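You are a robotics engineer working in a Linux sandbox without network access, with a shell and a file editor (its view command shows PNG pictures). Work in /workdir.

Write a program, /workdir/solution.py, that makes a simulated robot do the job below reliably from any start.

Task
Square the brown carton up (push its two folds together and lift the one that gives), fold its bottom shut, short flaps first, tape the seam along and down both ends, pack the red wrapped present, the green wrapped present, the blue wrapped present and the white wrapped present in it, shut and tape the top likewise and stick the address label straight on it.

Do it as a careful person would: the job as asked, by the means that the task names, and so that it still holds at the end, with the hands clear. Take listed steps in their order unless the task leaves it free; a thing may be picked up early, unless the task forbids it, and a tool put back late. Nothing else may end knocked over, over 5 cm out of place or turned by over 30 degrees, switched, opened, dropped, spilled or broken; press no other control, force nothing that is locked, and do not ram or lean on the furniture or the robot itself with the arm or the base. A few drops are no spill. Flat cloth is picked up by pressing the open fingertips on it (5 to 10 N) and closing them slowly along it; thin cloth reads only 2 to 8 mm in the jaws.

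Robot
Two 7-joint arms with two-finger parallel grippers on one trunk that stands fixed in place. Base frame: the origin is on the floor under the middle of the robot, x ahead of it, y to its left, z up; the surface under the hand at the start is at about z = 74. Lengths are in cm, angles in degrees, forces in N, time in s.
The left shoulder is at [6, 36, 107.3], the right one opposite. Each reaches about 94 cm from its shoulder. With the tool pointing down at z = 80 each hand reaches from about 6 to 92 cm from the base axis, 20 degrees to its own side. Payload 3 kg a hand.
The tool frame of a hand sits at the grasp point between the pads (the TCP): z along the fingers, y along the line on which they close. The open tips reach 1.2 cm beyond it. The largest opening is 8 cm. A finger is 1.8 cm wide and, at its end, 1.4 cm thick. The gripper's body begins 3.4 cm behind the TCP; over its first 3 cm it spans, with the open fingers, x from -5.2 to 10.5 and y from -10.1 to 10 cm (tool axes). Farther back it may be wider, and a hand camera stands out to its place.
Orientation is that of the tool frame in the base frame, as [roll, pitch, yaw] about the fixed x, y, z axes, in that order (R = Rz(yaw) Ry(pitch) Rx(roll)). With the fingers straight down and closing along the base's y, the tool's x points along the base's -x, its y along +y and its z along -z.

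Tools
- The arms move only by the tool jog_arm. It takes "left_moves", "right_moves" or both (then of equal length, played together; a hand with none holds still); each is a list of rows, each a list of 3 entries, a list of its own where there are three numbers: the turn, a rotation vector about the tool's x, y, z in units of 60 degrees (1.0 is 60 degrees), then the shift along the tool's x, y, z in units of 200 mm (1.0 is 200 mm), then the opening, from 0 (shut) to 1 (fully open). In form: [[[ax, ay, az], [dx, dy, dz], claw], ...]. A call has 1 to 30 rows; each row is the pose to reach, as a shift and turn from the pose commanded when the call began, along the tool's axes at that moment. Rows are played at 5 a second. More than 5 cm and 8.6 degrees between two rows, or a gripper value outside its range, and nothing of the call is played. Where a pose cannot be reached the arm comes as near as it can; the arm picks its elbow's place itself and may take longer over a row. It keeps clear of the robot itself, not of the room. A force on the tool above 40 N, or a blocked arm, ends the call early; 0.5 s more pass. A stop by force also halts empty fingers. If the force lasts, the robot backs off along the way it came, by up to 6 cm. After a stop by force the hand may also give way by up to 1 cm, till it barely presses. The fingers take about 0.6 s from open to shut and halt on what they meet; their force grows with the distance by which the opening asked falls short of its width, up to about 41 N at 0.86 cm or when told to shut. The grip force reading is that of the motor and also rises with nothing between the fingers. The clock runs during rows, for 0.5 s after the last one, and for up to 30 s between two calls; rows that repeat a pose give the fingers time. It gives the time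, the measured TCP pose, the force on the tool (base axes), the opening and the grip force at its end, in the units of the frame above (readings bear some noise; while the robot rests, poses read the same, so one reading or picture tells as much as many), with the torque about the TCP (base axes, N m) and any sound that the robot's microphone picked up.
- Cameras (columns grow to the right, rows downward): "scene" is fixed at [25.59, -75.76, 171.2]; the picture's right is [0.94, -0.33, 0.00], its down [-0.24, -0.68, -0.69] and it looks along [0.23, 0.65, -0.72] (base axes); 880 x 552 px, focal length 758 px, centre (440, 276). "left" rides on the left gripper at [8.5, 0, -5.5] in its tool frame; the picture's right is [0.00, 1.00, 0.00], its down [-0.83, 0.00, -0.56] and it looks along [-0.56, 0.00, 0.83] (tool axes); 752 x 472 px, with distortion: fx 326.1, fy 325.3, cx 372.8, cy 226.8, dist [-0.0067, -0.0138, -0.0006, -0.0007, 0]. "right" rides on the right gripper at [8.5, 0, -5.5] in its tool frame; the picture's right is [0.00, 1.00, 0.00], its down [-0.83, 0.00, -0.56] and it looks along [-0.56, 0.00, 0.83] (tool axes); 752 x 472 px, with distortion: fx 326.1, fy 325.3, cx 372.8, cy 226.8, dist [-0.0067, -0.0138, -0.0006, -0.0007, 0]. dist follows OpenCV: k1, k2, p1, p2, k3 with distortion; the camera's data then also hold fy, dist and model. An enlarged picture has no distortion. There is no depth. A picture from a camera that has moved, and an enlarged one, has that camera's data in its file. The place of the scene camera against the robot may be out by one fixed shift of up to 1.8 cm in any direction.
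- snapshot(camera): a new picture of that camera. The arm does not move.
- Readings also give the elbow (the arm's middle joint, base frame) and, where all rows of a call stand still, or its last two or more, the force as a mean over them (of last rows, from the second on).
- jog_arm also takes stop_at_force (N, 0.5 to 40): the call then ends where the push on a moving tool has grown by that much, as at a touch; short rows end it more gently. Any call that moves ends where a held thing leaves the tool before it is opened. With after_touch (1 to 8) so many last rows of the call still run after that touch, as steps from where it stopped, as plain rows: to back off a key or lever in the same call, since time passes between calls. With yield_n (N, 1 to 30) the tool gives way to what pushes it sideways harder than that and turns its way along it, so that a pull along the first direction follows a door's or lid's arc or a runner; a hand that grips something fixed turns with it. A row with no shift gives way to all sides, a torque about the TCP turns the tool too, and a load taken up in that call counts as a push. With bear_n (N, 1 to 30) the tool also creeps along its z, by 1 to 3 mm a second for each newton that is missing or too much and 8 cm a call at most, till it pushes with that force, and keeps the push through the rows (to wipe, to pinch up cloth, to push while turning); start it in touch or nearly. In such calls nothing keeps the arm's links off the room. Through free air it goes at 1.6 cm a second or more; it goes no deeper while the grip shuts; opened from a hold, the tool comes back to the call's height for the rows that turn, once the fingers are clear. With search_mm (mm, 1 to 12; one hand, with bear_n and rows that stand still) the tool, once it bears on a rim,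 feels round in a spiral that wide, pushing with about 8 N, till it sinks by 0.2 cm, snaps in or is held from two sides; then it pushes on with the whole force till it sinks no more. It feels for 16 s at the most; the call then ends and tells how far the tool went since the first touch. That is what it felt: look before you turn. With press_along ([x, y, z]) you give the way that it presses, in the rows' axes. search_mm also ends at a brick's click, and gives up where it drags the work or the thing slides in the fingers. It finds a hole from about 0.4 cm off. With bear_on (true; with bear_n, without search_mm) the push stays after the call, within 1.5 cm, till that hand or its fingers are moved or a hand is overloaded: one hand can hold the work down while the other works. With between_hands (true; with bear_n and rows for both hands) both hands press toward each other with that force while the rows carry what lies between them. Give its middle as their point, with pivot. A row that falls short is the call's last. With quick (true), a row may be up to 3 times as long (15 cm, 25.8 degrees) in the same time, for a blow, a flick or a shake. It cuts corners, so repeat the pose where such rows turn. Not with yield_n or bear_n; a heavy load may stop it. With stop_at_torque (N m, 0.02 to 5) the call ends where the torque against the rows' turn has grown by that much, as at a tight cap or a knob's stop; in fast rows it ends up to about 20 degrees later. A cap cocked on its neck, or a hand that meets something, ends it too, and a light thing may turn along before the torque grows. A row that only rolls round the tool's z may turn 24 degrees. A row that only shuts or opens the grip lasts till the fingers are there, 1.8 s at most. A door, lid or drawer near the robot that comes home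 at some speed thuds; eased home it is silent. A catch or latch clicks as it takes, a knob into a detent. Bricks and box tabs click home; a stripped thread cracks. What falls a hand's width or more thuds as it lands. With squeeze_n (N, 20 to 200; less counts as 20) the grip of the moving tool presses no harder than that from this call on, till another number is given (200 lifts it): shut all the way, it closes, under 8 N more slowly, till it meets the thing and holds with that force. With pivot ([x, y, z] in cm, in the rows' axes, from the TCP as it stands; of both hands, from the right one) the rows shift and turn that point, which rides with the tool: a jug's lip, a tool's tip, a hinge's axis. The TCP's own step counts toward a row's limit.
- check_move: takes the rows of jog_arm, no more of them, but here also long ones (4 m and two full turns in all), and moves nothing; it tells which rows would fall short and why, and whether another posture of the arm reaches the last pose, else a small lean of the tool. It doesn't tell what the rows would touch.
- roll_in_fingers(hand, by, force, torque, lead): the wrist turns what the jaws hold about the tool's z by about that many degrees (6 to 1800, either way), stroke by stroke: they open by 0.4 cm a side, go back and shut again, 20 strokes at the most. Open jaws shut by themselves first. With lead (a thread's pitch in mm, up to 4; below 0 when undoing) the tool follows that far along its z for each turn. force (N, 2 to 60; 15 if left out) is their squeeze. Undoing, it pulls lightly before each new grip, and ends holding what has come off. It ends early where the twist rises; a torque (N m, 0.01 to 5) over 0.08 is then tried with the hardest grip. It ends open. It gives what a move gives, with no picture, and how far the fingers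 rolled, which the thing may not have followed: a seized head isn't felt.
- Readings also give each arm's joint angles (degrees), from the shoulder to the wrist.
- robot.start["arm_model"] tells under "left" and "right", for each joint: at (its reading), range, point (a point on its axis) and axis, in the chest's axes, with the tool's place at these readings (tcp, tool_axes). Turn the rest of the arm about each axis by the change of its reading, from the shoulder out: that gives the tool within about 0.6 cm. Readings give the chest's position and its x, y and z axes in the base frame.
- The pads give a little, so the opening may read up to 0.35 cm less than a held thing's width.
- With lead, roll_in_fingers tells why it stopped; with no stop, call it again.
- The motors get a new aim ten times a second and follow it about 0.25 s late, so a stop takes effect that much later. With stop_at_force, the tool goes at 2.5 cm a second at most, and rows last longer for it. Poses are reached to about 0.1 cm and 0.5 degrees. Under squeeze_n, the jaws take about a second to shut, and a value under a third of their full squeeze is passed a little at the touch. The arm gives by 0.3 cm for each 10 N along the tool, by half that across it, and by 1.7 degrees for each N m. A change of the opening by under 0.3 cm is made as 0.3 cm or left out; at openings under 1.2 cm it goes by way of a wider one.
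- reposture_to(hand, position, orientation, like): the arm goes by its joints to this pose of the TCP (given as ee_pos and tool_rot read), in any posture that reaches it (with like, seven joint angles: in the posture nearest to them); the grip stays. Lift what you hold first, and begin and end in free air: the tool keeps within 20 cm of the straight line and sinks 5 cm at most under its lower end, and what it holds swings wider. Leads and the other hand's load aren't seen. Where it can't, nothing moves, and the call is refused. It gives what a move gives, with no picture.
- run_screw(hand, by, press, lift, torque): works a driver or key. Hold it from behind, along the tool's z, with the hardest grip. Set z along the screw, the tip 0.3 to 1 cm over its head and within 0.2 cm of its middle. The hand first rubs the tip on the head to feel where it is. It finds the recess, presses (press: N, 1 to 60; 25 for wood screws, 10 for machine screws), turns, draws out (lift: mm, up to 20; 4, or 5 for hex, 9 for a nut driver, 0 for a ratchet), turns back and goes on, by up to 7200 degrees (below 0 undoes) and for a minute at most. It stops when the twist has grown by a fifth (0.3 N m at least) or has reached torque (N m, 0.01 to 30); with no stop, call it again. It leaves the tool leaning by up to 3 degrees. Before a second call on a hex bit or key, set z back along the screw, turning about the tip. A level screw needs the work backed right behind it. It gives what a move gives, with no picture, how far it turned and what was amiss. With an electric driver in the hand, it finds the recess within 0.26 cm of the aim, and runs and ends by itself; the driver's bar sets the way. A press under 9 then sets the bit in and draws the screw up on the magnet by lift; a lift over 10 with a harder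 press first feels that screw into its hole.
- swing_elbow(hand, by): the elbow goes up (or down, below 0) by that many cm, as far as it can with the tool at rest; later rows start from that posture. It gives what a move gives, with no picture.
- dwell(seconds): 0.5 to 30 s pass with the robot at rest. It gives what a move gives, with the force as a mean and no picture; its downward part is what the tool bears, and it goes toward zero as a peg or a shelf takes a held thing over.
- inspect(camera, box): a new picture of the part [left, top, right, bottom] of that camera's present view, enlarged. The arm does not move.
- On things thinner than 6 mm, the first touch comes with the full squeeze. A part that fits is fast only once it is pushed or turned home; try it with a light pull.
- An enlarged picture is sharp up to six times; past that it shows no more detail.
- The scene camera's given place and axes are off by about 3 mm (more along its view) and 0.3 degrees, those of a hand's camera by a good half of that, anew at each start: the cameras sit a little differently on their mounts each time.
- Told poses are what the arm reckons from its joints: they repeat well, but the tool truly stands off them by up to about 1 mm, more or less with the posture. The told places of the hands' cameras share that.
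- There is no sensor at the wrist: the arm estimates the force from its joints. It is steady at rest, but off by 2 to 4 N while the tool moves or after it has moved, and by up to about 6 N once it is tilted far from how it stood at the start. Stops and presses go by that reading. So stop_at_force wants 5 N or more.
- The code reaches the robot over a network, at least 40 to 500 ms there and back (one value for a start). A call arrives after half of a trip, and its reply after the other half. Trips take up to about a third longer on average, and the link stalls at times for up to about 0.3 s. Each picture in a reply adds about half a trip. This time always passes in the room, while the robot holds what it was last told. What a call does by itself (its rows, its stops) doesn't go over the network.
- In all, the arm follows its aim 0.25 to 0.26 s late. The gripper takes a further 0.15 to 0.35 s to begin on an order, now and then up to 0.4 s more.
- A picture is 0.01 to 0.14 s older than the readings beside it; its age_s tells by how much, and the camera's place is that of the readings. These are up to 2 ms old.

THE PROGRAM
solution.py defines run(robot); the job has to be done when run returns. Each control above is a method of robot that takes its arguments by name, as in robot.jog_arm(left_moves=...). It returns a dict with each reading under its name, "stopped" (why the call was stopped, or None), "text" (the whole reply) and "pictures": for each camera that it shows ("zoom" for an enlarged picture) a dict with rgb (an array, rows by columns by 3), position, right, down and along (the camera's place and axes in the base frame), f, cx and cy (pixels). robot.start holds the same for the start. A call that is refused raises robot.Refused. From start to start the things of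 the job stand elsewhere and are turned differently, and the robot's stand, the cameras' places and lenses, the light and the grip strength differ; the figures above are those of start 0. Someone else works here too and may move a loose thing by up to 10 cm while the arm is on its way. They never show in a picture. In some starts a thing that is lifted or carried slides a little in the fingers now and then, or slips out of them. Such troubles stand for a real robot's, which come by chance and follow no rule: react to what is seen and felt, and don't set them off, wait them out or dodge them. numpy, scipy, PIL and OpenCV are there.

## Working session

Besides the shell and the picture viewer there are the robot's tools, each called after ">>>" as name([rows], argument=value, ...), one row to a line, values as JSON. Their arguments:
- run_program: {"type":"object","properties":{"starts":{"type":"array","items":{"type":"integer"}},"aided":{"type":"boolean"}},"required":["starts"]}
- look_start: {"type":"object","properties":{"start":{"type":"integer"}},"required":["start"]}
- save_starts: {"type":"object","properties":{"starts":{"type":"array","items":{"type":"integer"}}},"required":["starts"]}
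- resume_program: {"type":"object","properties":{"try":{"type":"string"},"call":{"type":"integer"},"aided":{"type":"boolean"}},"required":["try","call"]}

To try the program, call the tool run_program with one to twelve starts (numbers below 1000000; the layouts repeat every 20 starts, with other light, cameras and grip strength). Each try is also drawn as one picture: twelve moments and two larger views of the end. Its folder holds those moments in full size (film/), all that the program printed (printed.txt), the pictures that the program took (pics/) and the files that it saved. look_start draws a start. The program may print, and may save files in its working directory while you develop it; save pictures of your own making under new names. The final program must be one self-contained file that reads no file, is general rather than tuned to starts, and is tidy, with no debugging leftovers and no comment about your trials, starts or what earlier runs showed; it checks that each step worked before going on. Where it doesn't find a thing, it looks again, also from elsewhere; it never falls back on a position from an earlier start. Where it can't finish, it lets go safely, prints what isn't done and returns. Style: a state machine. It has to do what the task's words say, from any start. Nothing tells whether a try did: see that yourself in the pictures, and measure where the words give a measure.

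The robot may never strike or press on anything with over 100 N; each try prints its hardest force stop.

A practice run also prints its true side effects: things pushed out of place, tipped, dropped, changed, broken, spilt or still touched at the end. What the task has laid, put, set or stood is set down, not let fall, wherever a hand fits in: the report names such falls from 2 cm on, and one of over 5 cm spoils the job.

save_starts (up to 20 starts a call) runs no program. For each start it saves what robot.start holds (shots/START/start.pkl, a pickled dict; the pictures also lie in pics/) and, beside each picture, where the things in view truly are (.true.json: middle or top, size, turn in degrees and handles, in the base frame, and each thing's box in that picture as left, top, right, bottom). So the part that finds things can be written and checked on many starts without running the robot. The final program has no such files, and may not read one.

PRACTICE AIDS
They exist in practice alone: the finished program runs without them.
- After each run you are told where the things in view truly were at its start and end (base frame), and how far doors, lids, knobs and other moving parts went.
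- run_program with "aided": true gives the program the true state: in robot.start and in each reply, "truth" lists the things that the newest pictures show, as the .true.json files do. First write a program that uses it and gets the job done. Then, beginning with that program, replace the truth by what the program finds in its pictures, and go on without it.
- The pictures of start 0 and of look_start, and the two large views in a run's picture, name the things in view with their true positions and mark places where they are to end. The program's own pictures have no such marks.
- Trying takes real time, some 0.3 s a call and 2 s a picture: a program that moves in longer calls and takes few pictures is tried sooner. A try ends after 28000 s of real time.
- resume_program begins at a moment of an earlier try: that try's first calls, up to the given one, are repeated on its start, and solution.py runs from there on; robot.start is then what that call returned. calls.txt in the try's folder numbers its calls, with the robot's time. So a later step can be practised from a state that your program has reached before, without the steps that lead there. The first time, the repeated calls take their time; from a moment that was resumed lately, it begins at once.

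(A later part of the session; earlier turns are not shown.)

```bash
cd /workdir; ls runs/089_start352 runs/089_start346 | head -120; cat runs/089_start352/printed.txt | tail -30; cat dev/probe.py; cat dev/kin.py
```

```text
runs/089_start346:
brief.txt
calls.txt
film
film.png
fit_103.pkl
fit_111.pkl
fit_50.pkl
fit_61.pkl
fit_72.pkl
fit_83.pkl
log.txt
look_102.pkl
look_103.pkl
look_111.pkl
look_113.pkl
look_156.pkl
look_157.pkl
look_161.pkl
look_168.pkl
look_175.pkl
look_188.pkl
look_189.pkl
look_19.pkl
look_193.pkl
look_2.pkl
look_20.pkl
look_200.pkl
look_207.pkl
look_212.pkl
look_213.pkl
look_218.pkl
look_225.pkl
look_232.pkl
look_238.pkl
look_239.pkl
look_24.pkl
look_242.pkl
look_249.pkl
look_25.pkl
look_256.pkl
look_261.pkl
look_262.pkl
look_266.pkl
look_271.pkl
look_276.pkl
look_281.pkl
look_282.pkl
look_286.pkl
look_291.pkl
look_296.pkl
look_3.pkl
look_302.pkl
look_303.pkl
look_306.pkl
look_311.pkl
look_316.pkl
look_320.pkl
look_321.pkl
look_325.pkl
look_330.pkl
look_335.pkl
look_340.pkl
look_341.pkl
look_345.pkl
look_350.pkl
look_355.pkl
look_36.pkl
look_360.pkl
look_361.pkl
look_364.pkl
look_368.pkl
look_37.pkl
look_372.pkl
look_376.pkl
look_377.pkl
look_381.pkl
look_385.pkl
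look_389.pkl
look_393.pkl
look_394.pkl
look_398.pkl
look_402.pkl
look_406.pkl
look_411.pkl
look_412.pkl
look_415.pkl
look_419.pkl
look_423.pkl
look_427.pkl
look_428.pkl
look_432.pkl
look_436.pkl
look_440.pkl
look_444.pkl
look_445.pkl
look_449.pkl
look_453.pkl
look_457.pkl
look_462.pkl
look_463.pkl
look_466.pkl
look_470.pkl
look_474.pkl
look_478.pkl
look_479.pkl
look_483.pkl
look_487.pkl
look_49.pkl
look_491.pkl
look_495.pkl
look_496.pkl
look_50.pkl
look_500.pkl
look_504.pkl
look_508.pkl
look_513.pkl
look_514.pkl
look_517.pkl
look_521.pkl
turn_over: stopped in row 2 (left hand): the arm was blocked (forearm on something outside)
turn_over: stopped in row 2 (left hand): the arm was blocked (forearm on something outside)
turn_over: stopped in row 2 (left hand): the arm was blocked (forearm on something outside)
turn_over: stopped in row 2 (left hand): the arm was blocked (forearm on something outside)
Not done: pack the red present, pack the green present, pack the blue present, pack the white present, fold the top, tape the top, put the tape gun back, stick the label on
"""Instrumentation around dev/main.py: log.txt (calls), brief.txt (states, estimates vs truth), look_N.pkl, state_N.pkl."""
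import sys, glob, pickle, shutil, time, traceback, os, numpy as np
import main as M
from gap import armgap
from main import *
class S: state=''; n=0; t=0; truth={}; now={}; elbow=0; looks=[]; minm=(99,'')
LOG=open('log.txt','a'); BR=open('brief.txt','a')
def log(*a): print(*a,file=LOG,flush=True)
def brief(*a): print(*a,file=BR,flush=True); log('==',*a)
r1=lambda v,d=1: str(np.round(np.asarray(v,float),d).tolist()).replace(' ','')
ri=lambda v: str(np.round(np.asarray(v,float)).astype(int).tolist()).replace(' ','')
RANGE=np.array([[-164,164],[-99,99],[-164,164],[6,174],[-164,164],[-33,179],[-209,119]])
def key(t): return t['name']+(str(t['size'][0]) if t['name']=='wrapped present' else '')
call0=Arms.call
def call(self,name,**k):
    S.n+=1; f=sys._getframe(1); where=[]
    while f:
        if isinstance(f.f_locals.get('self'),Job) and f.f_code.co_name not in('run','f'): where.append('%s:%d'%(f.f_code.co_name,f.f_lineno))
        f=f.f_back
    try: r=call0(self,name,**k)
    except Trouble as e: brief(f'#{S.n} REFUSED',where[:2],str(e)[:200]); raise
    S.t=r.get('t',S.t)
    if r.get('truth'): S.now={key(t):t for t in r['truth']}; S.truth.update(S.now)
    if name in('snapshot','inspect'): log(f'#{S.n} {name} {k.get("camera")}',' '.join(where[:2])); return r
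    hands=[h for h in HANDS if h+'_moves' in k or k.get('hand')==h]
    extra=[str(r['stopped'])[:130]] if r.get('stopped') else []
    extra+=[k_+':'+str(v)[:120] for k_,v in r.items() if 'out of reach' in k_ or k_=='heard' and v]
    o=[f'#{S.n} t{S.t:.0f}',name[:3] if name!='jog_arm' else '',' '.join(where[:2])]
    for h in hands:
        if S.state=='tape' and h==RIGHT: o.append('roller'+r1(S.job.carton.frame.inv()@self.pose[h]@GUN_GRIP.inv()@GUN_ROLLER-LID*Z,2)+'FK'+ri(self.force[h]@S.job.carton.frame.R)+('B' if 'bear_n' in k else '')+'M'+r1(np.array(r['right_moment'])@S.job.carton.frame.R,2))
        o.append(f'| {h[0]}{r1(self.pose[h].p)} F{ri(self.force[h])} o{self.pose[h].opening} g{r[h+"_grasp_force"]:.0f} q{ri(self.joints[h])}')
        m=np.minimum(self.joints[h]-RANGE[:,0],RANGE[:,1]-self.joints[h])
        if m.min()<S.minm[0]: S.minm=(round(m.min()),f'{h[0]}J{m.argmin()+1}#{S.n}')
    g=armgap(self.joints[LEFT],self.joints[RIGHT])
    if g[0]<2.5: extra.append('armgap %.1f %s'%g)
    if name=='swing_elbow': brief(f'#{S.n} swing',where[:1],'y%.0f'%r['left_elbow'][1],ri(self.joints[LEFT]),str(r.get('stopped'))[:60])
    S.elbow=max(S.elbow,r['left_elbow'][1]); log(*o,*extra)
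    odd=[e for e in extra if 'as much as was asked' not in e and not set(e[6:].replace(',',' ').split())<={'rip','snap'}]
    big=[h[0]+ri(self.force[h]) for h in HANDS if np.linalg.norm(self.force[h])>19]
    if odd or big: brief(f'#{S.n}',where[:2],*odd,*big)
    return r
Arms.call=call
from gap import gap as handgap
rows0=Arms.rows
def rows(self,paths,step,turn):
    R=rows0(self,paths,step,turn); worst=(3,'')
    for row in R[::2]+R[-1:]:
        p={**self.aim,**row}
        if p[LEFT].gap(p[RIGHT])[0]<32: worst=min(worst,handgap(p[LEFT],p[RIGHT],worst[0]))
    if worst[0]<2.2 and 'fold_short' not in S.state: brief(f'#{S.n+1} gap',*worst)
    return R
Arms.rows=rows
look0=Arms.look
def look(self,hand,hidden=()):
    v=look0(self,hand,hidden); v.n=S.n
    pickle.dump(dict(hand=hand,pose=self.pose,hidden=list(hidden),colour=self.table_colour[hand],truth=S.now,position=v.position),open(f'look_{S.n}.pkl','wb'))
    return v
Arms.look=look
def true_carton(T,like):
    try:
        f=vec(*T['brown carton']['centre']); yaw=T['brown carton']['yaw']; th=T['brown carton left wall']['now']
        b=vec(*T['brown carton back wall']['centre']); c=(f+b)/2
    except KeyError: return None
    return c,wrap(yaw-like,180)+like,th
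def flaps(T,z):
    e='bottom' if z>88 else 'top'
    return ri([T.get(f'brown carton {w} {e} flap',{}).get('now',999) for w in('front','back','left','right')])
fit0=M.fit_carton
def fitc(views,guess):
    c,m=fit0(views,guess); c.match=m; S.last=c; return c,m
M.fit_carton=fitc
best0=M.best_carton
def best(views,guesses,*a):
    S.last=None; S.area=-1e9; got=best0(views,guesses,*a); c=S.last; m=c.match; p=c.params(); T=S.truth; tc=true_carton(T,p[2])
    o=[f' #{S.n} carton',r1(p[:3]),'z%.0f'%c.frame.p[2],'sh%.0f'%p[3],'L'+ri(p[4:6]),'S'+ri(p[6:]),'m%.2f'%m]
    if tc: o+=['| err',r1(c.frame.R.T@(c.frame.p-tc[0]-4.7*Z)),'%.1f'%(p[2]-tc[1]),'th%.0f'%tc[2],flaps(T,c.frame.p[2])]
    brief(*o); pickle.dump(dict(looks=[v.n for v in views],guesses=guesses,got=c,truth=dict(T)),open(f'fit_{S.n}.pkl','wb')); return got
M.best_carton=best
def spy(name,truth):
    f0=getattr(M,name)
    def f(*a,**k):
        r=r0=f0(*a,**k)
        if isinstance(r,Present):
            if not np.allclose(r.size,PRESENTS[a[1]]): brief('  tumbled',a[1],r.size)
            r=r.frame
        try: e=truth(r,*a)
        except Exception as x: e=''
        if e is not None: brief(f' #{S.n}',name,a[1] if name=='find_present' else '','NONE' if r is None else (r1([*r.p[:2],r.yaw]) if isinstance(r,Pose) else r1(r)),e)
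        return r0
    setattr(M,name,f)
def off(r,k,turn=0,per=360,d=(0,0,0),quiet=True):
    t=S.truth[k]; c=level(*t['centre'][:2],t['yaw'])@vec(*d)
    if r is None: return 'true'+r1(t['centre'])+str(t['yaw'])+' tilt'+str(t.get('tilt'))
    e=[r.p[0]-c[0],r.p[1]-c[1],wrap(r.yaw-t['yaw']-turn,per)]
    return None if quiet and max(map(abs,e[:2]))<0.5 and abs(e[2])<2.5 else 'err'+r1(e)+' z%.1f'%t['centre'][2]
spy('find_flat_carton',lambda r,*a: off(r,'brown carton',d=(7.5,0,0),quiet=False))
spy('find_lying_carton',lambda r,*a: r1(S.truth['brown carton']['centre'])+str(S.truth['brown carton']['yaw'])+' th%.0f'%S.truth['brown carton left wall']['now'])
spy('find_gun',lambda r,*a: off(r,'red tape gun'))
spy('find_label',lambda r,*a: off(r,'address label',90))
spy('find_label_on_lid',lambda r,*a: off(r,'address label',90,180,quiet=False)+' tilt%d'%S.truth['address label']['tilt'])
spy('find_present',lambda r,v,n,*a: off(r,'wrapped present%.1f'%PRESENTS[n][0],0,90 if n=='green' else 180))
fallen0=M.find_fallen_gun
def fallen(views,guess=None):
    t0=time.time(); g=fallen0(views,guess); t=S.truth.get('red tape gun')
    brief(f' #{S.n} fallen','NONE' if g is None else r1(g.p)+' x'+r1(g.R[:,0],2)+' z'+r1(g.R[:,2],2),'true',t and (t['centre'],t['yaw'],t.get('tilt')),[v.n for v in views],'%.0fs'%(time.time()-t0)); return g
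M.find_fallen_gun=fallen
def stowed(job):
    K=job.carton.frame.at_height(TABLE); o=[]
    for n,s in PRESENTS.items():
        t=S.truth.get('wrapped present%.1f'%s[0])
        if t and (f'pack the {n} present' in job.done or n==job.unpacked()[0]): o.append(n[0]+r1(K.inv()@vec(*t['centre']))+'t%d'%t['tilt'])
    return ' '.join(o)
STATES='survey slide_carton square stand_up fold_short_flaps fold_long_flaps hold_flaps_shut take_gun tidy_gun fetch_gun tape check_taped turn_over open_long_flaps pack take_out raise_long_flaps take_label lay_label press_label regrip_label stand_clear look_again'.split()
SOURCE=None
class Stop(BaseException): pass
def run(robot,stop=None,states=STATES,first=None,prepare=None):
    shutil.copy(M.__file__,'main_used.py'); job=S.job=Job(robot); state='survey'; t0=time.time()
    S.t=robot.start['t']
    if prepare: state=first; prepare(job); job.arms.wall=job.scene.left_end
    elif S.t>0.5:
        for f in sorted(glob.glob('/workdir/runs/*/state_*_*.pkl'),key=os.path.getmtime,reverse=True):
            if abs(float(f[:-4].split('_')[-1])-S.t)<1.5 and (not SOURCE or SOURCE in f):
                d=pickle.load(open(f,'rb'))
                if all(d['arms']['pose'][h].gap(job.arms.pose[h])[0]<0.3 for h in HANDS): break
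        else: raise SystemExit('no saved state')
        job.__dict__.update(d['job']); job.arms.__dict__.update(d['arms']); S.n=d['n']; S.truth=d['truth']; state=first or d['state']; job.arms.wall=job.scene.left_end or np.inf
    def wrap_state(name):
        f0=getattr(Job,name)
        def f(self):
            pickle.dump(dict(job={k:v for k,v in self.__dict__.items() if k!='arms'},arms={k:v for k,v in self.arms.__dict__.items() if k!='robot'},n=S.n,truth=S.truth,state=name),open('state_%d_%.1f.pkl'%(S.n,S.t),'wb'))
            brief(f'>{name} #{S.n} t{S.t:.0f}',stowed(self) if name in('raise_long_flaps','take_label','take_out') or name=='pack' and self.lifted else '')
            S.state=name
            if stop and stop(name,self): raise Stop
            try: return f0(self)
            except Trouble as e: brief(f'TROUBLE #{S.n}',name,str(e)[:150]); raise
            except Exception: brief('EXCEPTION',traceback.format_exc()[-900:]); raise
        f.__name__=name; setattr(Job,name,f)
    for name in states: wrap_state(name)
    try: job.run(getattr(job,state))
    except Stop: pass
    except Exception: brief(traceback.format_exc()[-900:]); raise
    finally: brief(f'END #{S.n} t{S.t:.0f} real{time.time()-t0:.0f} elbow{S.elbow:.0f}/{job.scene.left_end or 0:.0f} margin{S.minm} done{len(job.done)}')

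# ---- deliberate drops, to practise the recoveries
def sabotage(robot,presents=0,gun=None,plan=None):
    rng=np.random.default_rng(int(abs(np.sum(robot.start['pictures']['left']['rgb'][::7,::7].astype(int))))+int(time.time()))
    names=list(rng.permutation(list(PRESENTS))[:presents])
    D={n:('across',rng.uniform(5,22)) if rng.random()<0.6 else ('down',rng.uniform(10,24)) for n in names}
    if gun: D['gun']=(gun,rng.choice(['out','back']),rng.uniform(0.05,0.95))
    if plan: D=dict(plan)
    brief('sabotage',D); call1=Arms.call
    def call(self,name,**k):
        job=S.job; hit=None
        if name=='jog_arm':
            f=sys._getframe(1); stack=[]
            while f: stack.append(f.f_code.co_name); f=f.f_back
            def poses(h): return [self.aim[h]@Pose(20*np.array(s),Rotation.from_rotvec(np.radians(60*np.array(t))).as_matrix()) for t,s,c in k[h+'_moves']]
            n=job.unpacked()[0] if job.unpacked() else None
            if S.state=='pack' and n in D and 'left_moves' in k and self.aim[LEFT].opening==0 and self.pose[LEFT].opening>2.5:
                kind,v=D[n]
                for i,p in enumerate(poses(LEFT)):
                    r=np.hypot(*(p.p-job.carton.frame.p)[:2])
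                    if p.p[2]>TABLE+8 and (r<v if kind=='across' else r<4 and p.p[2]<TABLE+v): hit=(LEFT,i,n,p); break
            if 'gun' in D and 'carry_gun' in stack and job.end==D['gun'][0] and ('put_gun_back' in stack)==(D['gun'][1]=='back'):
                i=int(D['gun'][2]*len(k['right_moves'])); hit=(RIGHT,i,'gun',poses(RIGHT)[i])
        if not hit: return call1(self,name,**k)
        h,i,n,p=hit; del D[n]; rows=k[h+'_moves']; w=min((self.pose[h].opening+1.0)/8,1); j=max(i-3,0)
        rows=rows[:j]+[[r[0],r[1],w] for r in rows[j:i+2]]; rows+=[rows[-1]]*3
        r=dict(call1(self,name,**{h+'_moves':rows[:30]})); call1(self,name,**{h+'_moves':[[[0,0,0],[0,0,0],0.0]]})
        brief('DROP',n,'at K',r1(job.carton.frame.at_height(TABLE).inv()@p.p),'o',self.pose[h].opening)
        r['stopped']='stopped in row %d (%s hand): the held thing left the tool'%(i,h); return r
    Arms.call=call
from lib import *
import pickle
M=pickle.load(open('/workdir/shots/0/start.pkl','rb'))['arm_model']
CH=vec(0,0,107.28)
def rod(a,t):
    K=np.array([[0,-a[2],a[1]],[a[2],0,-a[0]],[-a[1],a[0],0]]); return np.eye(3)+np.sin(t)*K+(1-np.cos(t))*K@K
def fk(h,q):
    m=M[h]; R=np.eye(3); p=np.zeros(3); A=[];P=[]
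    for i in range(7):
        a=unit(m['axis'][i]); c=np.array(m['point'][i]); A.append(R@a); P.append(R@c+p+CH)
        Q=rod(a,np.radians(q[i]-m['at'][i])); p=p+R@(c-Q@c); R=R@Q
    return Pose(R@np.array(m['tcp'])+p+CH,R@np.array(m['tool_axes']).T),np.array(A),np.array(P)
def ik(h,T,q,it=60,pull=0.0):
    q=np.array(q,float); lo,hi=np.array(M[h]['range']).T; mid=(lo+hi)/2; half=(hi-lo)/2
    for k in range(it):
        F,A,P=fk(h,q); e=np.r_[(T.p-F.p)/20,np.radians(rotvec(T.R@F.R.T))]
        if np.abs(e).max()<2e-4 and k>2: break
        J=np.vstack([np.cross(A,F.p-P).T/20,A.T])
        u=(q-mid)/half; w=1/(1+ 30*np.abs(u)**8); Jw=J*w
        Ji=Jw.T@np.linalg.inv(Jw@J.T+1e-4*np.eye(6))
        g=-0.05*np.sign(u)*np.abs(u)**7*(k<it-15)
        d=Ji@e+(np.eye(7)-Ji@J)@g; d*=min(1,0.25/max(np.abs(d).max(),1e-9))
        q=np.clip(q+np.degrees(d),lo,hi)
    F,_,P=fk(h,q); return q,F.gap(T),np.min(np.minimum(q-lo,hi-q)),P
def follow(h,poses,q=None,verbose=True):
    q=np.array(M[h]['at']) if q is None else q; cur=fk(h,q)[0]; worst=(0,0,999)
    for T in poses:
        d,a=cur.gap(T); n=int(max(1,d/5,a/10)); w=[0,0,999]
        for k in range(1,n+1):
            q,g,m,P=ik(h,cur.toward(T,k/n),q); w=[max(w[0],g[0]),max(w[1],g[1]),min(w[2],m)]
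        cur=T; worst=(max(worst[0],w[0]),max(worst[1],w[1]),min(worst[2],w[2]))
        if verbose: print(h[0],T,np.round(q).astype(int).tolist(),'err %.1f %.1f margin %.0f'%tuple(w),'elbow',P[3].round().tolist(),'wrist',P[5].round().tolist())
    return q,worst
```

```bash
cd /workdir; tail -60 runs/089_start352/log.txt | cut -c1-330
```

```text
== TROUBLE #180 turn_over stopped in row 2 (left hand): the arm was blocked (forearm on something outside)
== >look_again #180 t323 
== #181 swing ['views_across:1341'] y45 [38,-36,-14,164,60,25,-92] None
#181 t324 swi views_across:1341 measure:1349 | l[42.4,17.0,106.5] F[3,0,3] o7.99 g0 q[38,-36,-14,164,60,25,-92] left hand out of reach, approached as far as the arm can:row 1
== #181 ['views_across:1341', 'measure:1349'] left hand out of reach, approached as far as the arm can:row 1
#182 t325  views_across:1341 measure:1349 | l[42.4,17.0,107.1] F[4,0,2] o7.99 g0 q[31,-36,-8,162,50,29,-81] | r[48.5,-7.0,107.1] F[0,-2,0] o7.84 g0 q[46,-8,-23,134,49,56,-95]
== #183 swing ['views_across:1341'] y43 [32,-36,-8,162,50,29,-81] None
#183 t326 swi views_across:1341 measure:1349 | l[42.4,17.0,107.1] F[4,0,2] o7.99 g0 q[32,-36,-8,162,50,29,-81] left hand out of reach, approached as far as the arm can:row 1
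== #183 ['views_across:1341', 'measure:1349'] left hand out of reach, approached as far as the arm can:row 1
#184 t327  views_across:1341 measure:1349 | l[42.3,17.0,108.5] F[3,0,1] o7.99 g0 q[22,-35,1,157,33,40,-65] | r[46.7,-6.9,108.5] F[1,-1,0] o7.84 g0 q[45,-14,-16,136,33,51,-73]
== #185 swing ['views_across:1341'] y40 [22,-35,1,157,33,40,-65] None
#185 t328 swi views_across:1341 measure:1349 | l[42.3,17.0,108.5] F[2,0,2] o7.99 g0 q[22,-35,1,157,33,40,-65] left hand out of reach, approached as far as the arm can:row 1
== #185 ['views_across:1341', 'measure:1349'] left hand out of reach, approached as far as the arm can:row 1
#186 t329  views_across:1341 measure:1349 | l[42.3,16.9,109.9] F[3,0,1] o7.99 g0 q[16,-33,7,150,21,51,-54] | r[45.0,-6.9,110.0] F[1,0,-1] o7.84 g0 q[42,-16,-9,135,17,54,-51]
#187 t330  views_across:1341 measure:1349 | l[42.2,16.8,111.3] F[2,-1,-1] o7.99 g0 q[13,-30,12,142,11,62,-46] | r[43.2,-6.8,111.3] F[0,0,-1] o7.84 g0 q[39,-17,-2,131,5,62,-34]
#188 t332  views_across:1341 measure:1349 | l[42.2,16.8,111.9] F[2,0,0] o7.99 g0 q[12,-27,14,138,7,68,-43] | r[42.2,-6.7,112.1] F[0,-1,-1] o7.84 g0 q[39,-16,0,129,0,68,-26]
#189 snapshot left views_across:1343 measure:1349
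#190 snapshot right views_across:1343 measure:1349
==  #190 carton [47.9,5.0,24.9] z91 sh4 L[95,92] S[90,90] m0.71 | err [0.1,0.2,0.0] 1.9 th88 [90,90,90,90]
== >turn_over #190 t332 
#191 t336  turn_over:1822 | l[42.3,16.8,109.7] F[4,-1,2] o7.99 g0 q[17,-33,7,151,21,50,-54] | r[45.0,-6.8,109.8] F[0,-1,0] o7.84 g0 q[41,-16,-9,135,18,54,-53]
#192 t337  turn_over:1822 | l[42.2,16.9,108.3] F[3,0,2] o7.99 g0 q[23,-36,0,158,34,38,-65] | r[47.0,-6.8,108.4] F[0,-2,0] o7.84 g0 q[44,-13,-16,135,35,51,-76]
== #193 swing ['turn_over:1822'] y41 [23,-36,0,158,34,38,-65] None
#193 t338 swi turn_over:1822 | l[42.2,16.9,108.3] F[3,0,2] o7.99 g0 q[23,-36,0,158,34,38,-65] left hand out of reach, approached as far as the arm can:row 1
== #193 ['turn_over:1822'] left hand out of reach, approached as far as the arm can:row 1
#194 t339  turn_over:1822 | l[42.3,17.0,106.9] F[4,0,2] o7.99 g0 q[34,-36,-10,163,51,27,-82] | r[48.8,-6.9,106.9] F[0,-2,0] o7.84 g0 q[46,-7,-23,133,51,58,-98]
== #195 swing ['turn_over:1822'] y44 [34,-36,-10,163,51,27,-82] None
#195 t340 swi turn_over:1822 | l[42.3,16.9,106.9] F[4,0,3] o7.99 g0 q[34,-36,-10,163,51,27,-82] left hand out of reach, approached as far as the arm can:row 1
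== #195 ['turn_over:1822'] left hand out of reach, approached as far as the arm can:row 1
#196 t342  turn_over:1822 | l[42.4,16.9,106.5] F[6,0,2] o7.99 g0 q[35,-36,-11,164,60,26,-90] | r[49.4,-6.9,106.4] F[0,-1,1] o7.84 g0 q[45,-5,-24,131,55,61,-105] stopped in row 2 (left hand): the arm was blocked (forearm on something outside); the commanded pose is now the measured one
== #196 ['turn_over:1822'] stopped in row 2 (left hand): the arm was blocked (forearm on something outside); the commanded pose is now the measured one
== TROUBLE #196 turn_over stopped in row 2 (left hand): the arm was blocked (forearm on something outside)
== >look_again #196 t342 
== #197 swing ['views_across:1341'] y44 [35,-36,-11,164,60,26,-90] None
#197 t343 swi views_across:1341 measure:1349 | l[42.4,16.9,106.5] F[5,0,3] o7.99 g0 q[35,-36,-11,164,60,26,-90] left hand out of reach, approached as far as the arm can:row 1
== #197 ['views_across:1341', 'measure:1349'] left hand out of reach, approached as far as the arm can:row 1
#198 t344  views_across:1341 measure:1349 | l[42.4,16.9,107.3] F[5,0,2] o7.99 g0 q[28,-36,-5,162,48,31,-79] | r[48.4,-6.9,107.3] F[0,-2,0] o7.84 g0 q[46,-9,-21,133,47,56,-93]
== #199 swing ['views_across:1341'] y42 [29,-36,-5,162,49,31,-79] None
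#199 t345 swi views_across:1341 measure:1349 | l[42.4,16.9,107.2] F[4,0,2] o7.99 g0 q[29,-36,-5,162,49,31,-79] left hand out of reach, approached as far as the arm can:row 1
== #199 ['views_across:1341', 'measure:1349'] left hand out of reach, approached as far as the arm can:row 1
#200 t346  views_across:1341 measure:1349 | l[42.4,16.9,108.8] F[3,-1,1] o7.99 g0 q[19,-35,4,156,30,42,-62] | r[46.4,-6.8,108.8] F[0,-1,1] o7.84 g0 q[44,-14,-14,135,30,51,-68]
#201 t347  views_across:1341 measure:1349 | l[42.4,16.9,110.4] F[2,0,1] o7.99 g0 q[13,-32,10,147,18,55,-51] | r[44.4,-6.8,110.4] F[0,-1,0] o7.84 g0 q[40,-16,-6,134,12,56,-45]
#202 t348  views_across:1341 measure:1349 | l[42.4,16.9,112.0] F[1,0,1] o7.99 g0 q[10,-27,15,138,7,68,-43] | r[42.4,-6.8,112.0] F[-1,0,0] o7.84 g0 q[38,-16,0,128,0,68,-26]
#203 snapshot left views_across:1343 measure:1349
#204 snapshot right views_across:1343 measure:1349
==  #204 carton [47.9,5.0,24.6] z91 sh4 L[95,93] S[90,89] m0.70 | err [0.1,0.2,0.0] 1.6 th88 [90,90,90,90]
== >turn_over #204 t348 
#205 t351  turn_over:1822 | l[42.4,16.8,109.6] F[3,-1,1] o7.99 g0 q[16,-33,7,151,24,49,-56] | r[45.4,-6.8,109.6] F[0,-2,0] o7.84 g0 q[42,-16,-10,135,21,53,-57]
#206 t352  turn_over:1822 | l[42.3,16.9,108.0] F[4,0,2] o7.99 g0 q[24,-36,-1,159,38,36,-70] | r[47.4,-6.9,108.1] F[0,-2,0] o7.84 g0 q[44,-12,-18,135,39,52,-81]
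== #207 swing ['turn_over:1822'] y41 [24,-36,-1,159,38,37,-70] None
#207 t353 swi turn_over:1822 | l[42.4,16.9,108.0] F[5,0,2] o7.99 g0 q[24,-36,-1,159,38,37,-70] left hand out of reach, approached as far as the arm can:row 1
== #207 ['turn_over:1822'] left hand out of reach, approached as far as the arm can:row 1
#208 t354  turn_over:1822 | l[42.3,17.0,106.4] F[5,1,3] o7.99 g0 q[37,-36,-13,164,60,26,-91] | r[49.4,-6.9,106.5] F[-1,-1,0] o7.84 g0 q[45,-5,-24,132,56,61,-105]
== #209 swing ['turn_over:1822'] y45 [36,-36,-13,164,60,26,-91] None
#209 t355 swi turn_over:1822 | l[42.3,17.0,106.4] F[6,1,3] o7.99 g0 q[36,-36,-13,164,60,26,-91] left hand out of reach, approached as far as the arm can:row 1
== #209 ['turn_over:1822'] left hand out of reach, approached as far as the arm can:row 1
#210 t357  turn_over:1822 | l[42.5,17.0,106.1] F[6,1,2] o7.99 g0 q[35,-35,-11,163,68,27,-98] | r[49.7,-6.8,106.1] F[1,-2,0] o7.84 g0 q[45,-3,-25,130,58,64,-109] stopped in row 2 (left hand): the arm was blocked (forearm on something outside); the commanded pose is now the measured one
== #210 ['turn_over:1822'] stopped in row 2 (left hand): the arm was blocked (forearm on something outside); the commanded pose is now the measured one
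== TROUBLE #210 turn_over stopped in row 2 (left hand): the arm was blocked (forearm on something outside)
== END #210 t357 real820 elbow45/54 margin(5, 'rJ4#140') done3
```

```bash
cd /workdir; grep -v "^ #.*carton \[" runs/089_start346/brief.txt | cut -c1-220 | head -70; cat dev/refit.py; sed -n '/^def find_red/,/^PRESENTS/p' src/p3_things.py
```

```text
sabotage {'gun': ('bottom', np.str_('back'), 0.7382982244721942)}
>survey #0 t0 
 #3 find_gun  [57.2,-45.9,24.6] 
 #3 find_flat_carton  [51.0,-16.1,-62.5] err[0.0,-0.0,0.5] z74.2
>slide_carton #3 t2 
#11 ['slide_carton:1424'] r[-5,-5,22]
 #20 find_flat_carton  [51.0,-13.1,-87.9] err[-0.1,0.0,0.1] z74.2
>square #20 t29 
#29 ['square:1442'] l[-3,17,10] r[1,-21,-1]
>stand_up #33 t64 
 #37 find_lying_carton  [50.6,-5.8,-87.2,66.0] [50.8,-5.8,74.2]-87.0 th65
>fold_short_flaps #50 t95 
>fold_long_flaps #72 t136 
#90 gap 2.1 box-f2
#96 gap 1.5 box-box
#97 gap 1.3 
#99 gap 1.8 
>hold_flaps_shut #103 t195 
>take_gun #111 t208 
>tape #118 t223 
DROP gun at K [-10.0,-29.4,21.0] o 0.0
TROUBLE #148 tape stopped in row 15 (right hand): the held thing left the tool
>look_again #152 t301 
>fetch_gun #152 t301 
 #175 fallen [37.2,-31.8,77.9] x[0.86,0.08,0.51] z[-0.08,1.0,-0.02] true ([37.2, -32.0, 78.2], 4.0, 90) [161, 168, 175] 3s
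TROUBLE #180 fetch_gun the tape gun had to be moved
>look_again #182 t357 
>fetch_gun #182 t357 
 #207 fallen NONE true ([37.5, -39.2, 76.9], -14.0, 0) [193, 200, 207] 2s
 #232 fallen NONE true ([37.5, -39.2, 76.9], -14.0, 0) [218, 225, 232] 3s
 #256 fallen NONE true ([37.5, -39.2, 76.9], -14.0, 0) [242, 249, 256] 2s
TROUBLE #256 fetch_gun the tape gun was not found
>look_again #256 t438 
>fetch_gun #256 t438 
 #276 fallen NONE true ([37.5, -39.2, 76.9], -14.0, 0) [266, 271, 276] 2s
 #296 fallen NONE true ([37.5, -39.2, 76.9], -14.0, 0) [286, 291, 296] 3s
 #316 fallen NONE true ([37.5, -39.2, 76.9], -14.0, 0) [306, 311, 316] 3s
TROUBLE #316 fetch_gun the tape gun was not found
>look_again #316 t515 
>fetch_gun #316 t515 
 #335 fallen NONE true ([37.5, -39.2, 76.9], -14.0, 0) [325, 330, 335] 2s
 #355 fallen NONE true ([37.5, -39.2, 76.9], -14.0, 0) [345, 350, 355] 2s
 #372 fallen NONE true ([37.5, -39.2, 76.9], -14.0, 0) [364, 368, 372] 2s
TROUBLE #372 fetch_gun the tape gun was not found
>look_again #372 t587 
>fetch_gun #372 t587 
 #389 fallen NONE true ([37.5, -39.2, 76.9], -14.0, 0) [381, 385, 389] 2s
 #406 fallen NONE true ([37.5, -39.2, 76.9], -14.0, 0) [398, 402, 406] 2s
 #423 fallen NONE true ([37.5, -39.2, 76.9], -14.0, 0) [415, 419, 423] 2s
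TROUBLE #423 fetch_gun the tape gun was not found
>look_again #423 t655 
>fetch_gun #423 t655 
 #440 fallen NONE true ([37.5, -39.2, 76.9], -14.0, 0) [432, 436, 440] 2s
 #457 fallen NONE true ([37.5, -39.2, 76.9], -14.0, 0) [449, 453, 457] 3s
 #474 fallen NONE true ([37.5, -39.2, 76.9], -14.0, 0) [466, 470, 474] 2s
TROUBLE #474 fetch_gun the tape gun was not found
>look_again #474 t723 
>fetch_gun #474 t723 
 #491 fallen NONE true ([37.5, -39.2, 76.9], -14.0, 0) [483, 487, 491] 2s
 #508 fallen NONE true ([37.5, -39.2, 76.9], -14.0, 0) [500, 504, 508] 2s
 #525 fallen NONE true ([37.5, -39.2, 76.9], -14.0, 0) [517, 521, 525] 2s
TROUBLE #525 fetch_gun the tape gun was not found
>look_again #525 t789 
>fetch_gun #525 t789 
 #542 fallen NONE true ([37.5, -39.2, 76.9], -14.0, 0) [534, 538, 542] 2s
 #558 fallen NONE true ([37.5, -39.2, 76.9], -14.0, 0) [550, 554, 558] 2s
 #574 fallen NONE true ([37.5, -39.2, 76.9], -14.0, 0) [568, 571, 574] 2s
TROUBLE #574 fetch_gun the tape gun was not found
>look_again #574 t854 
>fetch_gun #574 t854 
"""Reload a logged carton fit: load(run, n) -> views, guesses, got, truth"""
import sys,glob,json,pickle; sys.path.insert(0,'/workdir/dev')
from main import *
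from PIL import Image
def view(run,n):
    k=pickle.load(open(f'{run}/look_{n}.pkl','rb')); hand=k['hand']; other=LEFT if hand==RIGHT else RIGHT
    for j in sorted(glob.glob(f'{run}/pics/*_{hand}.json')):
        if j.endswith('true.json'): continue
        c=json.load(open(j))
        if np.allclose(c['position'],k['position'],atol=0.006) and (int(j.split('/')[-1].split('_')[0])>=0): yield_=(j,c); 
        else: continue
        c['rgb']=np.array(Image.open(j[:-5]+'.png').convert('RGB'))
        v=View(c,hand_at(k['pose'][hand])[:3]+hand_at(k['pose'][other])+k['hidden']); v.balance(k['colour']); v.file=j[:-5]+'.png'
        return v
def load(run,n):
    d=pickle.load(open(f'{run}/fit_{n}.pkl','rb'))
    return [view(run,m) for m in d['looks']],d['guesses'],d['got'],d['truth']
def find_red(views):
    """Where most red plastic shows."""
    plan = cv2.blur(plan_view(views, lambda view: np.maximum(red_plastic(view), 0), TABLE + 4), (8 * MAP_RES,) * 2)
    _, share, _, (j, i) = cv2.minMaxLoc(plan)
    return vec(MAP_X[i], MAP_Y[j], TABLE) if share > 0.15 else None


def red_ray(view):
    """Direction to the middle of what is red in the picture, None if there is too little for the gun."""
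    rows, columns = np.nonzero(cv2.erode(np.uint8((red_plastic(view) > 0.5) & view.seen), np.ones((3, 3))))
    if len(rows) < 150:
        return None
    return unit(np.append((vec(np.median(columns), np.median(rows)) - view.centre) / view.focal, 1) @ view.axes)


def fit_gun(views, pose_of, starts, steps):
    """The best of the poses pose_of(start, params), and the share of the red in the pictures that it explains."""
    maps = []
    for view in views:
        red, warm = red_plastic(view), cardboard(view)
        layers = np.dstack([0 * red, np.maximum(red, np.minimum(warm, -0.3)), 0.3 * np.minimum(warm, -red)])
        maps.append(cv2.resize(layers * view.seen[..., None], None, fx=0.5, fy=0.5, interpolation=cv2.INTER_AREA))

    def score(pose):
        total = 0
        for view, layers in zip(views, maps):
            eye, painted = pose.inv() @ view.position, np.zeros(layers.shape[:2], np.uint8)
            parts = [(GUN_ROLL, 2), (GUN_HUB * (1, 1, np.sign(eye[2])), 1)]
            parts.insert(2 if eye[0] < -2 else 0, (GUN_HANDLE, 1))
            parts.insert(0 if eye[2] > 0 else 3, (GUN_PLATE, 0))
            for solid, layer in parts:
                view.paint(painted, pose @ solid, layer)
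            total += sum(layers[..., layer][painted == layer].sum() for layer in (1, 2))
        return total
    zero = np.zeros(len(steps))
    tries = [(*climb(lambda p: score(pose_of(start, p)), zero, steps, 3), start)
             for start in sorted(starts, key=lambda start: score(pose_of(start, zero)))[-8:]]
    params, _, start = max(tries, key=lambda result: result[1])
    params, best = climb(lambda p: score(pose_of(start, p)), params, np.divide(steps, 2))
    return pose_of(start, params), best / sum(np.maximum(layers[..., 1], 0).sum() + 1 for layers in maps)


def find_fallen_gun(views, guess=None):
    """The pose of a gun that may lie on either side or lean on something."""
    rays = [(view.position, ray) for view in views if (ray := red_ray(view)) is not None]
    if len(rays) < 2:
        return None
    across = [np.eye(3) - np.outer(ray, ray) for _, ray in rays]
    middle = np.linalg.solve(sum(across), sum(a @ eye for a, (eye, _) in zip(across, rays)))
    starts = [guess] if guess else [
        tool(middle, rot(Z, yaw) @ rot(Y, pitch) @ rot(X, roll), offset=vec(x, -1, 0)) for x in (-8, -2)
        for yaw, pitch, roll in box(range(0, 360, 20), (-30, 0, 30, 60), range(0, 360, 45))]

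    def pose_of(start, p):
        return start @ tool(p[:3] - 4 * X, Rotation.from_rotvec(np.radians(p[3:])).as_matrix(), offset=-4 * X)
    gun, match = fit_gun(views, pose_of, starts, (2, 2, 2, 20, 10, 10))
    return gun if match > 0.6 else None


def find_label(views):
    """Frame of the label on its feeder, x from its free end, which faces the robot, into the feeder."""
    plan = plan_view(views, lambda view: ramp(shade(view), -0.6, 0.3), LABEL_Z)
    place, score = spot(plan, [(-1, FEEDER), (1, LABEL)], range(0, 360, 6))
    place[2], stuck = wrap(place[2], 180), rectangle(-2, 5.7, -3.8, 3.8)

    def paper(view):
        inside = view.cover([level(*place, LABEL_Z) @ stuck]) & view.seen
        return ramp(view.light, np.percentile(view.light[inside], 70) - 0.6, 0.3) if inside.any() else 0 * view.light
    place, match = fit(views, paper, lambda p: [level(*p, LABEL_Z) @ stuck], place, (0.5, 0.5, 4), rough=False)
    return level(*place, LABEL_Z) if score > 0.55 and match > 0.4 else None


def find_label_on_lid(view, guess):
    """Frame of the label where it lies flat on the carton."""
    place, match = fit([view], lambda view: -cardboard(view), lambda p: [level(*p, guess.p[2]) @ LABEL],
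                       (*guess.p[:2], guess.yaw), (0.7, 0.7, 5), rough=False)
    return level(*place, guess.p[2]) if match > 0.5 else None


def find_board(views, taken):
    plan = without(plan_view(views, lambda view: ramp(abs(view.warm), 0.15, 0.06), TABLE + 0.8), taken)
    place, score = spot(plan, [(-1, rectangle(-11.5, 11.5, -10.5, 10.5)), (1, BOARD)], range(0, 180, 4))
    return level(*place) if score > 0.6 else None


def present_solid(size):
    return box((-size[0] / 2, size[0] / 2), (-size[1] / 2, size[1] / 2), (0, size[2]))


def ribbon_samples(size):
    """Points on a present's two ribbons (weight below 0) and beside them, from its middle, with their normals."""
    points, normals, weights = [], [], []
    for band, run, face in ((0, 1, 2), (1, 0, 2), (0, 2, 1), (1, 2, 0)):
        along = np.arange(0.8 if run < 2 else 0.25, size[run] / 2 - 0.25, 0.5)
        for weight, across in ((-2, (-0.2, 0, 0.2)), (1, (-0.9, -0.7, -0.5, 0.5, 0.7, 0.9))):
            grid = box(across, np.r_[-along, along], (-size[face] / 2, size[face] / 2))
            points.append(grid[:, np.argsort((band, run, face))])
            normals.append(np.sign(grid[:, 2:]) * np.eye(3)[face])
            weights.append(np.full(len(grid), weight))
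    return np.concatenate(points), np.concatenate(normals), np.concatenate(weights)


def present_match(view, paper, pose, size, ribbons):
    """How well the ribbons and the outline of a present with its middle at this pose lie on the paper, 1 at best."""
    points, normals, weights = ribbons
    weights = weights * np.maximum(normals @ unit(pose.inv() @ view.position), 0)
    match = weights @ sample(paper, view.project(pose @ points)) / abs(weights).sum() / 2
    for sign in (1, -1):
        corners = view.project(pose @ (CORNERS * (np.array(size) / 2 - 0.25 * sign)))
        hull = cv2.convexHull(np.float32(corners))[:, 0]
        sides = np.roll(hull, -1, 0) - hull
        outline = sample(paper, hull[:, None] + np.arange(0.05, 1, 0.1)[:, None] * sides[:, None])
        match += sign * np.average(outline.mean(1), weights=np.hypot(*sides.T)) / 4
    return match


def find_present(view, name, board, taken):
    """The present as it lies, also on its side or end: the frame under its middle and its size in that frame."""
    size, paper = PRESENTS[name], np.where(view.seen, wrapping(view, name), np.float32(-1))
    plan, ribbons = without(plan_view([view], lambda _: paper + 1, TABLE + 2.5) - 1, taken), ribbon_samples(size)
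    if name == 'white':
        red_ribbon = plan_view([view], lambda _: wrapping(view, 'red'), TABLE + 2.5) > 0
        plan[cv2.dilate(np.uint8(red_ribbon), np.ones((5 * MAP_RES,) * 2)) == 0] = -1
    for _ in range(3):
        blob, _ = spot(plan, [(-0.4, drum(0, 0, 5, (0,))), (1, drum(0, 0, 2.5, (0,)))], (0,))
        rows, columns = np.nonzero((plan > 0) & (np.hypot(MAP_X[:, None] - blob[0], MAP_Y - blob[1]) < 6))
        if len(rows) < 3 * MAP_RES ** 2:
            break
        blob[:2] = MAP_X[rows].mean(), MAP_Y[columns].mean()
        ray, tries = vec(*blob[:2], TABLE + 2.5) - view.position, []
        for tumble in (np.eye(3), rot(X, 90), rot(Y, 90)):
            lying = abs(tumble @ size)

            def foot(p):
                on_board = (abs(board.inv() @ vec(*p[:2], TABLE)) < BOARD[-1])[:2].all()
                return level(*p, TABLE + on_board * BOARD[-1, 2])

            def match(p):
                return present_match(view, paper, foot(p) @ Pose(lying[2] / 2 * Z, tumble), size, ribbons)
            middle = view.position + ray * (foot(blob).p[2] + lying[2] / 2 - view.position[2]) / ray[2]
            starts = (*middle[:2], 0) + box((-0.7, 0, 0.7), (-0.7, 0, 0.7), range(0, 180, 15))
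            for start in sorted(starts, key=match)[-3:]:
                place, score = climb(match, start, (0.4, 0.4, 8))
                tries.append((score, Present(foot(place), lying)))
            score, present = max(tries, key=lambda result: result[0])
            if score > 0.66:
                break
        if score > 0.45:
            return present
        plan = without(plan, [drum(*blob[:2], 3, (0,))])
    return None


def hand_solids(opening):
    """Convex pieces of a gripper in its tool frame: fingers, body, box, camera, wrist."""
    half = opening / 2
    finger = np.vstack([box((-0.9, 0.9), (half, half + 1.4), (1.2,)), box((-1, 1), (half, half + 2.9), (-3.4,))])
    camera = np.array([(x, y, z) for x, z in ((7.5, -6.1), (9.3, -4.9), (10.9, -6.9), (9, -9)) for y in (-1.6, 1.6)])
    return [finger, finger * (1, -1, 1), box((-1.9, 1.9), (-10.1, 10.1), (-10.5, -3.4)),
            box((-5.4, -1.9), (-3, 3), (-8.3, -4.3)), camera, drum(0, 0, 4.4, (-29.5, -11))]


def hand_at(pose):
    return pose @ hand_solids(pose.opening or 0)
```

```bash
cd /workdir; for s in 345 343; do echo == $s; grep -v "^ #.*carton \[" runs/089_start$s/brief.txt | sed -n '/DROP/,$p' | cut -c1-220 | head -64; done
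```

```text
== 345
DROP gun at K [-13.1,-20.1,24.7] o 4.0
TROUBLE #389 tape stopped in row 8 (right hand): the held thing left the tool
>look_again #391 t761 
>fetch_gun #391 t761 
#398 swing ['see_fallen_gun:1627'] y40 [16,-27,-12,137,-7,74,-50] None
#398 ['see_fallen_gun:1627', 'fetch_gun:1638'] left hand out of reach, approached as far as the arm can:row 1
#401 swing ['see_fallen_gun:1627'] y41 [16,-32,-15,141,-8,70,-59] None
#401 ['see_fallen_gun:1627', 'fetch_gun:1638'] left hand out of reach, approached as far as the arm can:row 1
#403 swing ['see_fallen_gun:1627'] y41 [16,-32,-15,141,-8,70,-59] None
#403 ['see_fallen_gun:1627', 'fetch_gun:1638'] left hand out of reach, approached as far as the arm can:row 1
#405 swing ['see_fallen_gun:1627'] y41 [16,-32,-15,141,-8,70,-59] None
#405 ['see_fallen_gun:1627', 'fetch_gun:1638'] left hand out of reach, approached as far as the arm can:row 1
#407 swing ['see_fallen_gun:1627'] y41 [16,-32,-15,141,-8,70,-59] None
#407 ['see_fallen_gun:1627', 'fetch_gun:1638'] left hand out of reach, approached as far as the arm can:row 1
#409 swing ['see_fallen_gun:1627'] y41 [16,-32,-15,141,-8,70,-59] None
#409 ['see_fallen_gun:1627', 'fetch_gun:1638'] left hand out of reach, approached as far as the arm can:row 1
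#411 swing ['see_fallen_gun:1627'] y41 [16,-32,-15,141,-8,70,-59] None
#411 ['see_fallen_gun:1627', 'fetch_gun:1638'] left hand out of reach, approached as far as the arm can:row 1
#414 swing ['see_fallen_gun:1627'] y41 [16,-32,-15,141,-8,70,-59] None
#414 ['see_fallen_gun:1627', 'fetch_gun:1638'] left hand out of reach, approached as far as the arm can:row 1
#416 swing ['see_fallen_gun:1627'] y41 [16,-32,-15,141,-8,70,-59] None
#416 ['see_fallen_gun:1627', 'fetch_gun:1638'] left hand out of reach, approached as far as the arm can:row 1
#418 swing ['see_fallen_gun:1627'] y41 [16,-32,-15,141,-8,70,-59] None
#418 ['see_fallen_gun:1627', 'fetch_gun:1638'] left hand out of reach, approached as far as the arm can:row 1
#420 swing ['see_fallen_gun:1627'] y41 [16,-32,-15,141,-8,70,-59] None
#420 ['see_fallen_gun:1627', 'fetch_gun:1638'] left hand out of reach, approached as far as the arm can:row 1
#422 swing ['see_fallen_gun:1627'] y41 [16,-32,-15,141,-8,70,-59] None
#422 ['see_fallen_gun:1627', 'fetch_gun:1638'] left hand out of reach, approached as far as the arm can:row 1
#424 swing ['see_fallen_gun:1627'] y41 [16,-32,-15,141,-8,70,-59] None
#424 ['see_fallen_gun:1627', 'fetch_gun:1638'] left hand out of reach, approached as far as the arm can:row 1
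 #426 fallen [50.5,-6.5,91.3] x[-0.39,0.81,0.44] z[0.79,0.05,0.61] true ([57.4, -19.4, 81.5], -56.0, 141) [400, 413, 426] 3s
TROUBLE #429 fetch_gun the tape gun was missed
>look_again #429 t809 
>fetch_gun #429 t809 
#430 swing ['overview:1335'] y41 [16,-32,-15,141,-8,70,-59] None
#430 ['overview:1335', 'see_fallen_gun:1619'] left hand out of reach, approached as far as the arm can:row 1
#432 swing ['overview:1335'] y40 [16,-27,-12,137,-7,74,-50] None
#432 ['overview:1335', 'see_fallen_gun:1619'] left hand out of reach, approached as far as the arm can:row 1
#442 swing ['see_fallen_gun:1627'] y39 [14,-27,-10,137,-6,74,-50] None
#442 ['see_fallen_gun:1627', 'fetch_gun:1638'] left hand out of reach, approached as far as the arm can:row 1
#445 swing ['see_fallen_gun:1627'] y40 [14,-31,-13,141,-7,70,-60] None
#445 ['see_fallen_gun:1627', 'fetch_gun:1638'] left hand out of reach, approached as far as the arm can:row 1
#447 swing ['see_fallen_gun:1627'] y40 [14,-31,-13,141,-7,70,-60] None
#447 ['see_fallen_gun:1627', 'fetch_gun:1638'] left hand out of reach, approached as far as the arm can:row 1
#449 swing ['see_fallen_gun:1627'] y40 [14,-31,-13,141,-7,70,-60] None
#449 ['see_fallen_gun:1627', 'fetch_gun:1638'] left hand out of reach, approached as far as the arm can:row 1
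#451 swing ['see_fallen_gun:1627'] y40 [14,-31,-13,141,-7,70,-60] None
#451 ['see_fallen_gun:1627', 'fetch_gun:1638'] left hand out of reach, approached as far as the arm can:row 1
#453 swing ['see_fallen_gun:1627'] y40 [14,-31,-13,141,-7,70,-60] None
#453 ['see_fallen_gun:1627', 'fetch_gun:1638'] left hand out of reach, approached as far as the arm can:row 1
#455 swing ['see_fallen_gun:1627'] y40 [14,-31,-13,141,-7,70,-60] None
#455 ['see_fallen_gun:1627', 'fetch_gun:1638'] left hand out of reach, approached as far as the arm can:row 1
#458 swing ['see_fallen_gun:1627'] y40 [14,-31,-13,141,-7,70,-60] None
#458 ['see_fallen_gun:1627', 'fetch_gun:1638'] left hand out of reach, approached as far as the arm can:row 1
#460 swing ['see_fallen_gun:1627'] y40 [14,-31,-13,141,-7,70,-60] None
#460 ['see_fallen_gun:1627', 'fetch_gun:1638'] left hand out of reach, approached as far as the arm can:row 1
#462 swing ['see_fallen_gun:1627'] y40 [14,-31,-13,141,-7,70,-60] None
#462 ['see_fallen_gun:1627', 'fetch_gun:1638'] left hand out of reach, approached as far as the arm can:row 1
#464 swing ['see_fallen_gun:1627'] y40 [14,-31,-13,141,-7,70,-60] None
#464 ['see_fallen_gun:1627', 'fetch_gun:1638'] left hand out of reach, approached as far as the arm can:row 1
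#466 swing ['see_fallen_gun:1627'] y40 [14,-31,-13,141,-7,70,-60] None
#466 ['see_fallen_gun:1627', 'fetch_gun:1638'] left hand out of reach, approached as far as the arm can:row 1
#468 swing ['see_fallen_gun:1627'] y41 [16,-32,-15,141,-8,70,-59] None
#468 ['see_fallen_gun:1627', 'fetch_gun:1638'] left hand out of reach, approached as far as the arm can:row 1
== 343
DROP gun at K [16.5,-13.6,23.0] o 0.0
TROUBLE #324 tape stopped in row 18 (right hand): the held thing left the tool
>look_again #326 t644 
>fetch_gun #326 t644 
 #339 fallen [77.5,-4.8,79.2] x[-0.26,-0.89,0.38] z[0.96,-0.28,0.0] true ([77.8, -4.6, 78.9], -106.0, 90) [333, 336, 339] 2s
#343 ['pull_gun:1688', 'fetch_gun:1654'] stopped in row 10 (right hand): the force on the tool passed its limit at 40 N (the readings are from after the stop); the command
TROUBLE #343 fetch_gun stopped in row 10 (right hand): the force on the tool passed its limit at 40 N (the readings are from after the stop)
>look_again #346 t687 
>fetch_gun #346 t687 
 #359 fallen [79.9,-4.4,77.8] x[-0.26,-0.91,0.32] z[0.95,-0.18,0.26] true ([79.2, -4.0, 78.9], -108.0, 90) [353, 356, 359] 2s
TROUBLE #364 fetch_gun the tape gun had to be moved
>look_again #366 t734 
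>fetch_gun #366 t734 
 #379 fallen [77.9,-12.6,82.2] x[-0.09,-0.64,-0.77] z[0.98,-0.2,0.04] true ([77.8, -12.6, 82.7], -99.0, 90) [373, 376, 379] 2s
#383 ['pull_gun:1688', 'fetch_gun:1654'] stopped in row 3 (right hand): the force on the tool passed its limit at 40 N (the readings are from after the stop); the commande
TROUBLE #383 fetch_gun stopped in row 3 (right hand): the force on the tool passed its limit at 40 N (the readings are from after the stop)
>look_again #386 t776 
>fetch_gun #386 t776 
 #399 fallen [79.9,-0.0,76.6] x[0.07,-0.97,0.25] z[0.98,0.1,0.14] true ([78.5, 0.3, 78.9], -89.0, 90) [393, 396, 399] 2s
TROUBLE #399 fetch_gun the tape gun is out of reach
>look_again #399 t793 
>fetch_gun #399 t793 
 #412 fallen [79.8,-0.2,76.8] x[0.08,-0.96,0.27] z[0.99,0.09,0.05] true ([78.5, 0.3, 78.9], -89.0, 90) [406, 409, 412] 2s
#417 ['pull_gun:1688', 'fetch_gun:1654'] stopped in row 14 (right hand): the force on the tool passed its limit at 40 N (the readings are from after the stop); the command
TROUBLE #417 fetch_gun stopped in row 14 (right hand): the force on the tool passed its limit at 40 N (the readings are from after the stop)
>look_again #420 t844 
>fetch_gun #420 t844 
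 #433 fallen [78.2,4.6,79.3] x[0.06,-0.92,0.38] z[0.96,0.16,0.24] true ([78.2, 4.6, 78.9], -85.0, 90) [427, 430, 433] 3s
#438 ['pull_gun:1688', 'fetch_gun:1654'] r[-4,13,14]
TROUBLE #438 fetch_gun the tape gun had to be moved
>look_again #440 t896 
>fetch_gun #440 t896 
 #453 fallen [78.7,-4.0,82.3] x[0.04,-0.64,-0.77] z[1.0,0.02,0.03] true ([78.5, -4.0, 82.7], -88.0, 90) [447, 450, 453] 1s
#457 ['pull_gun:1688', 'fetch_gun:1654'] stopped in row 3 (right hand): the force on the tool passed its limit at 40 N (the readings are from after the stop); the commande
TROUBLE #457 fetch_gun stopped in row 3 (right hand): the force on the tool passed its limit at 40 N (the readings are from after the stop)
>look_again #460 t936 
>fetch_gun #460 t936 
 #473 fallen [78.0,7.4,79.3] x[0.11,-0.96,0.27] z[0.99,0.12,0.02] true ([78.2, 7.2, 78.9], -87.0, 90) [467, 470, 473] 2s
#478 ['pull_gun:1688', 'fetch_gun:1654'] stopped in row 4 (right hand): the arm was blocked (forearm on something outside); the commanded pose is now the measured one
TROUBLE #478 fetch_gun stopped in row 4 (right hand): the arm was blocked (forearm on something outside)
>look_again #480 t985 
>fetch_gun #480 t985 
 #493 fallen [78.8,-1.0,81.8] x[-0.02,-0.66,-0.75] z[1.0,-0.07,0.03] true ([78.5, -0.9, 82.7], -90.0, 90) [487, 490, 493] 2s
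TROUBLE #498 fetch_gun the tape gun had to be moved
END #500 t1034 real2198 elbow37/58 margin(5, 'rJ7#472') done8
```

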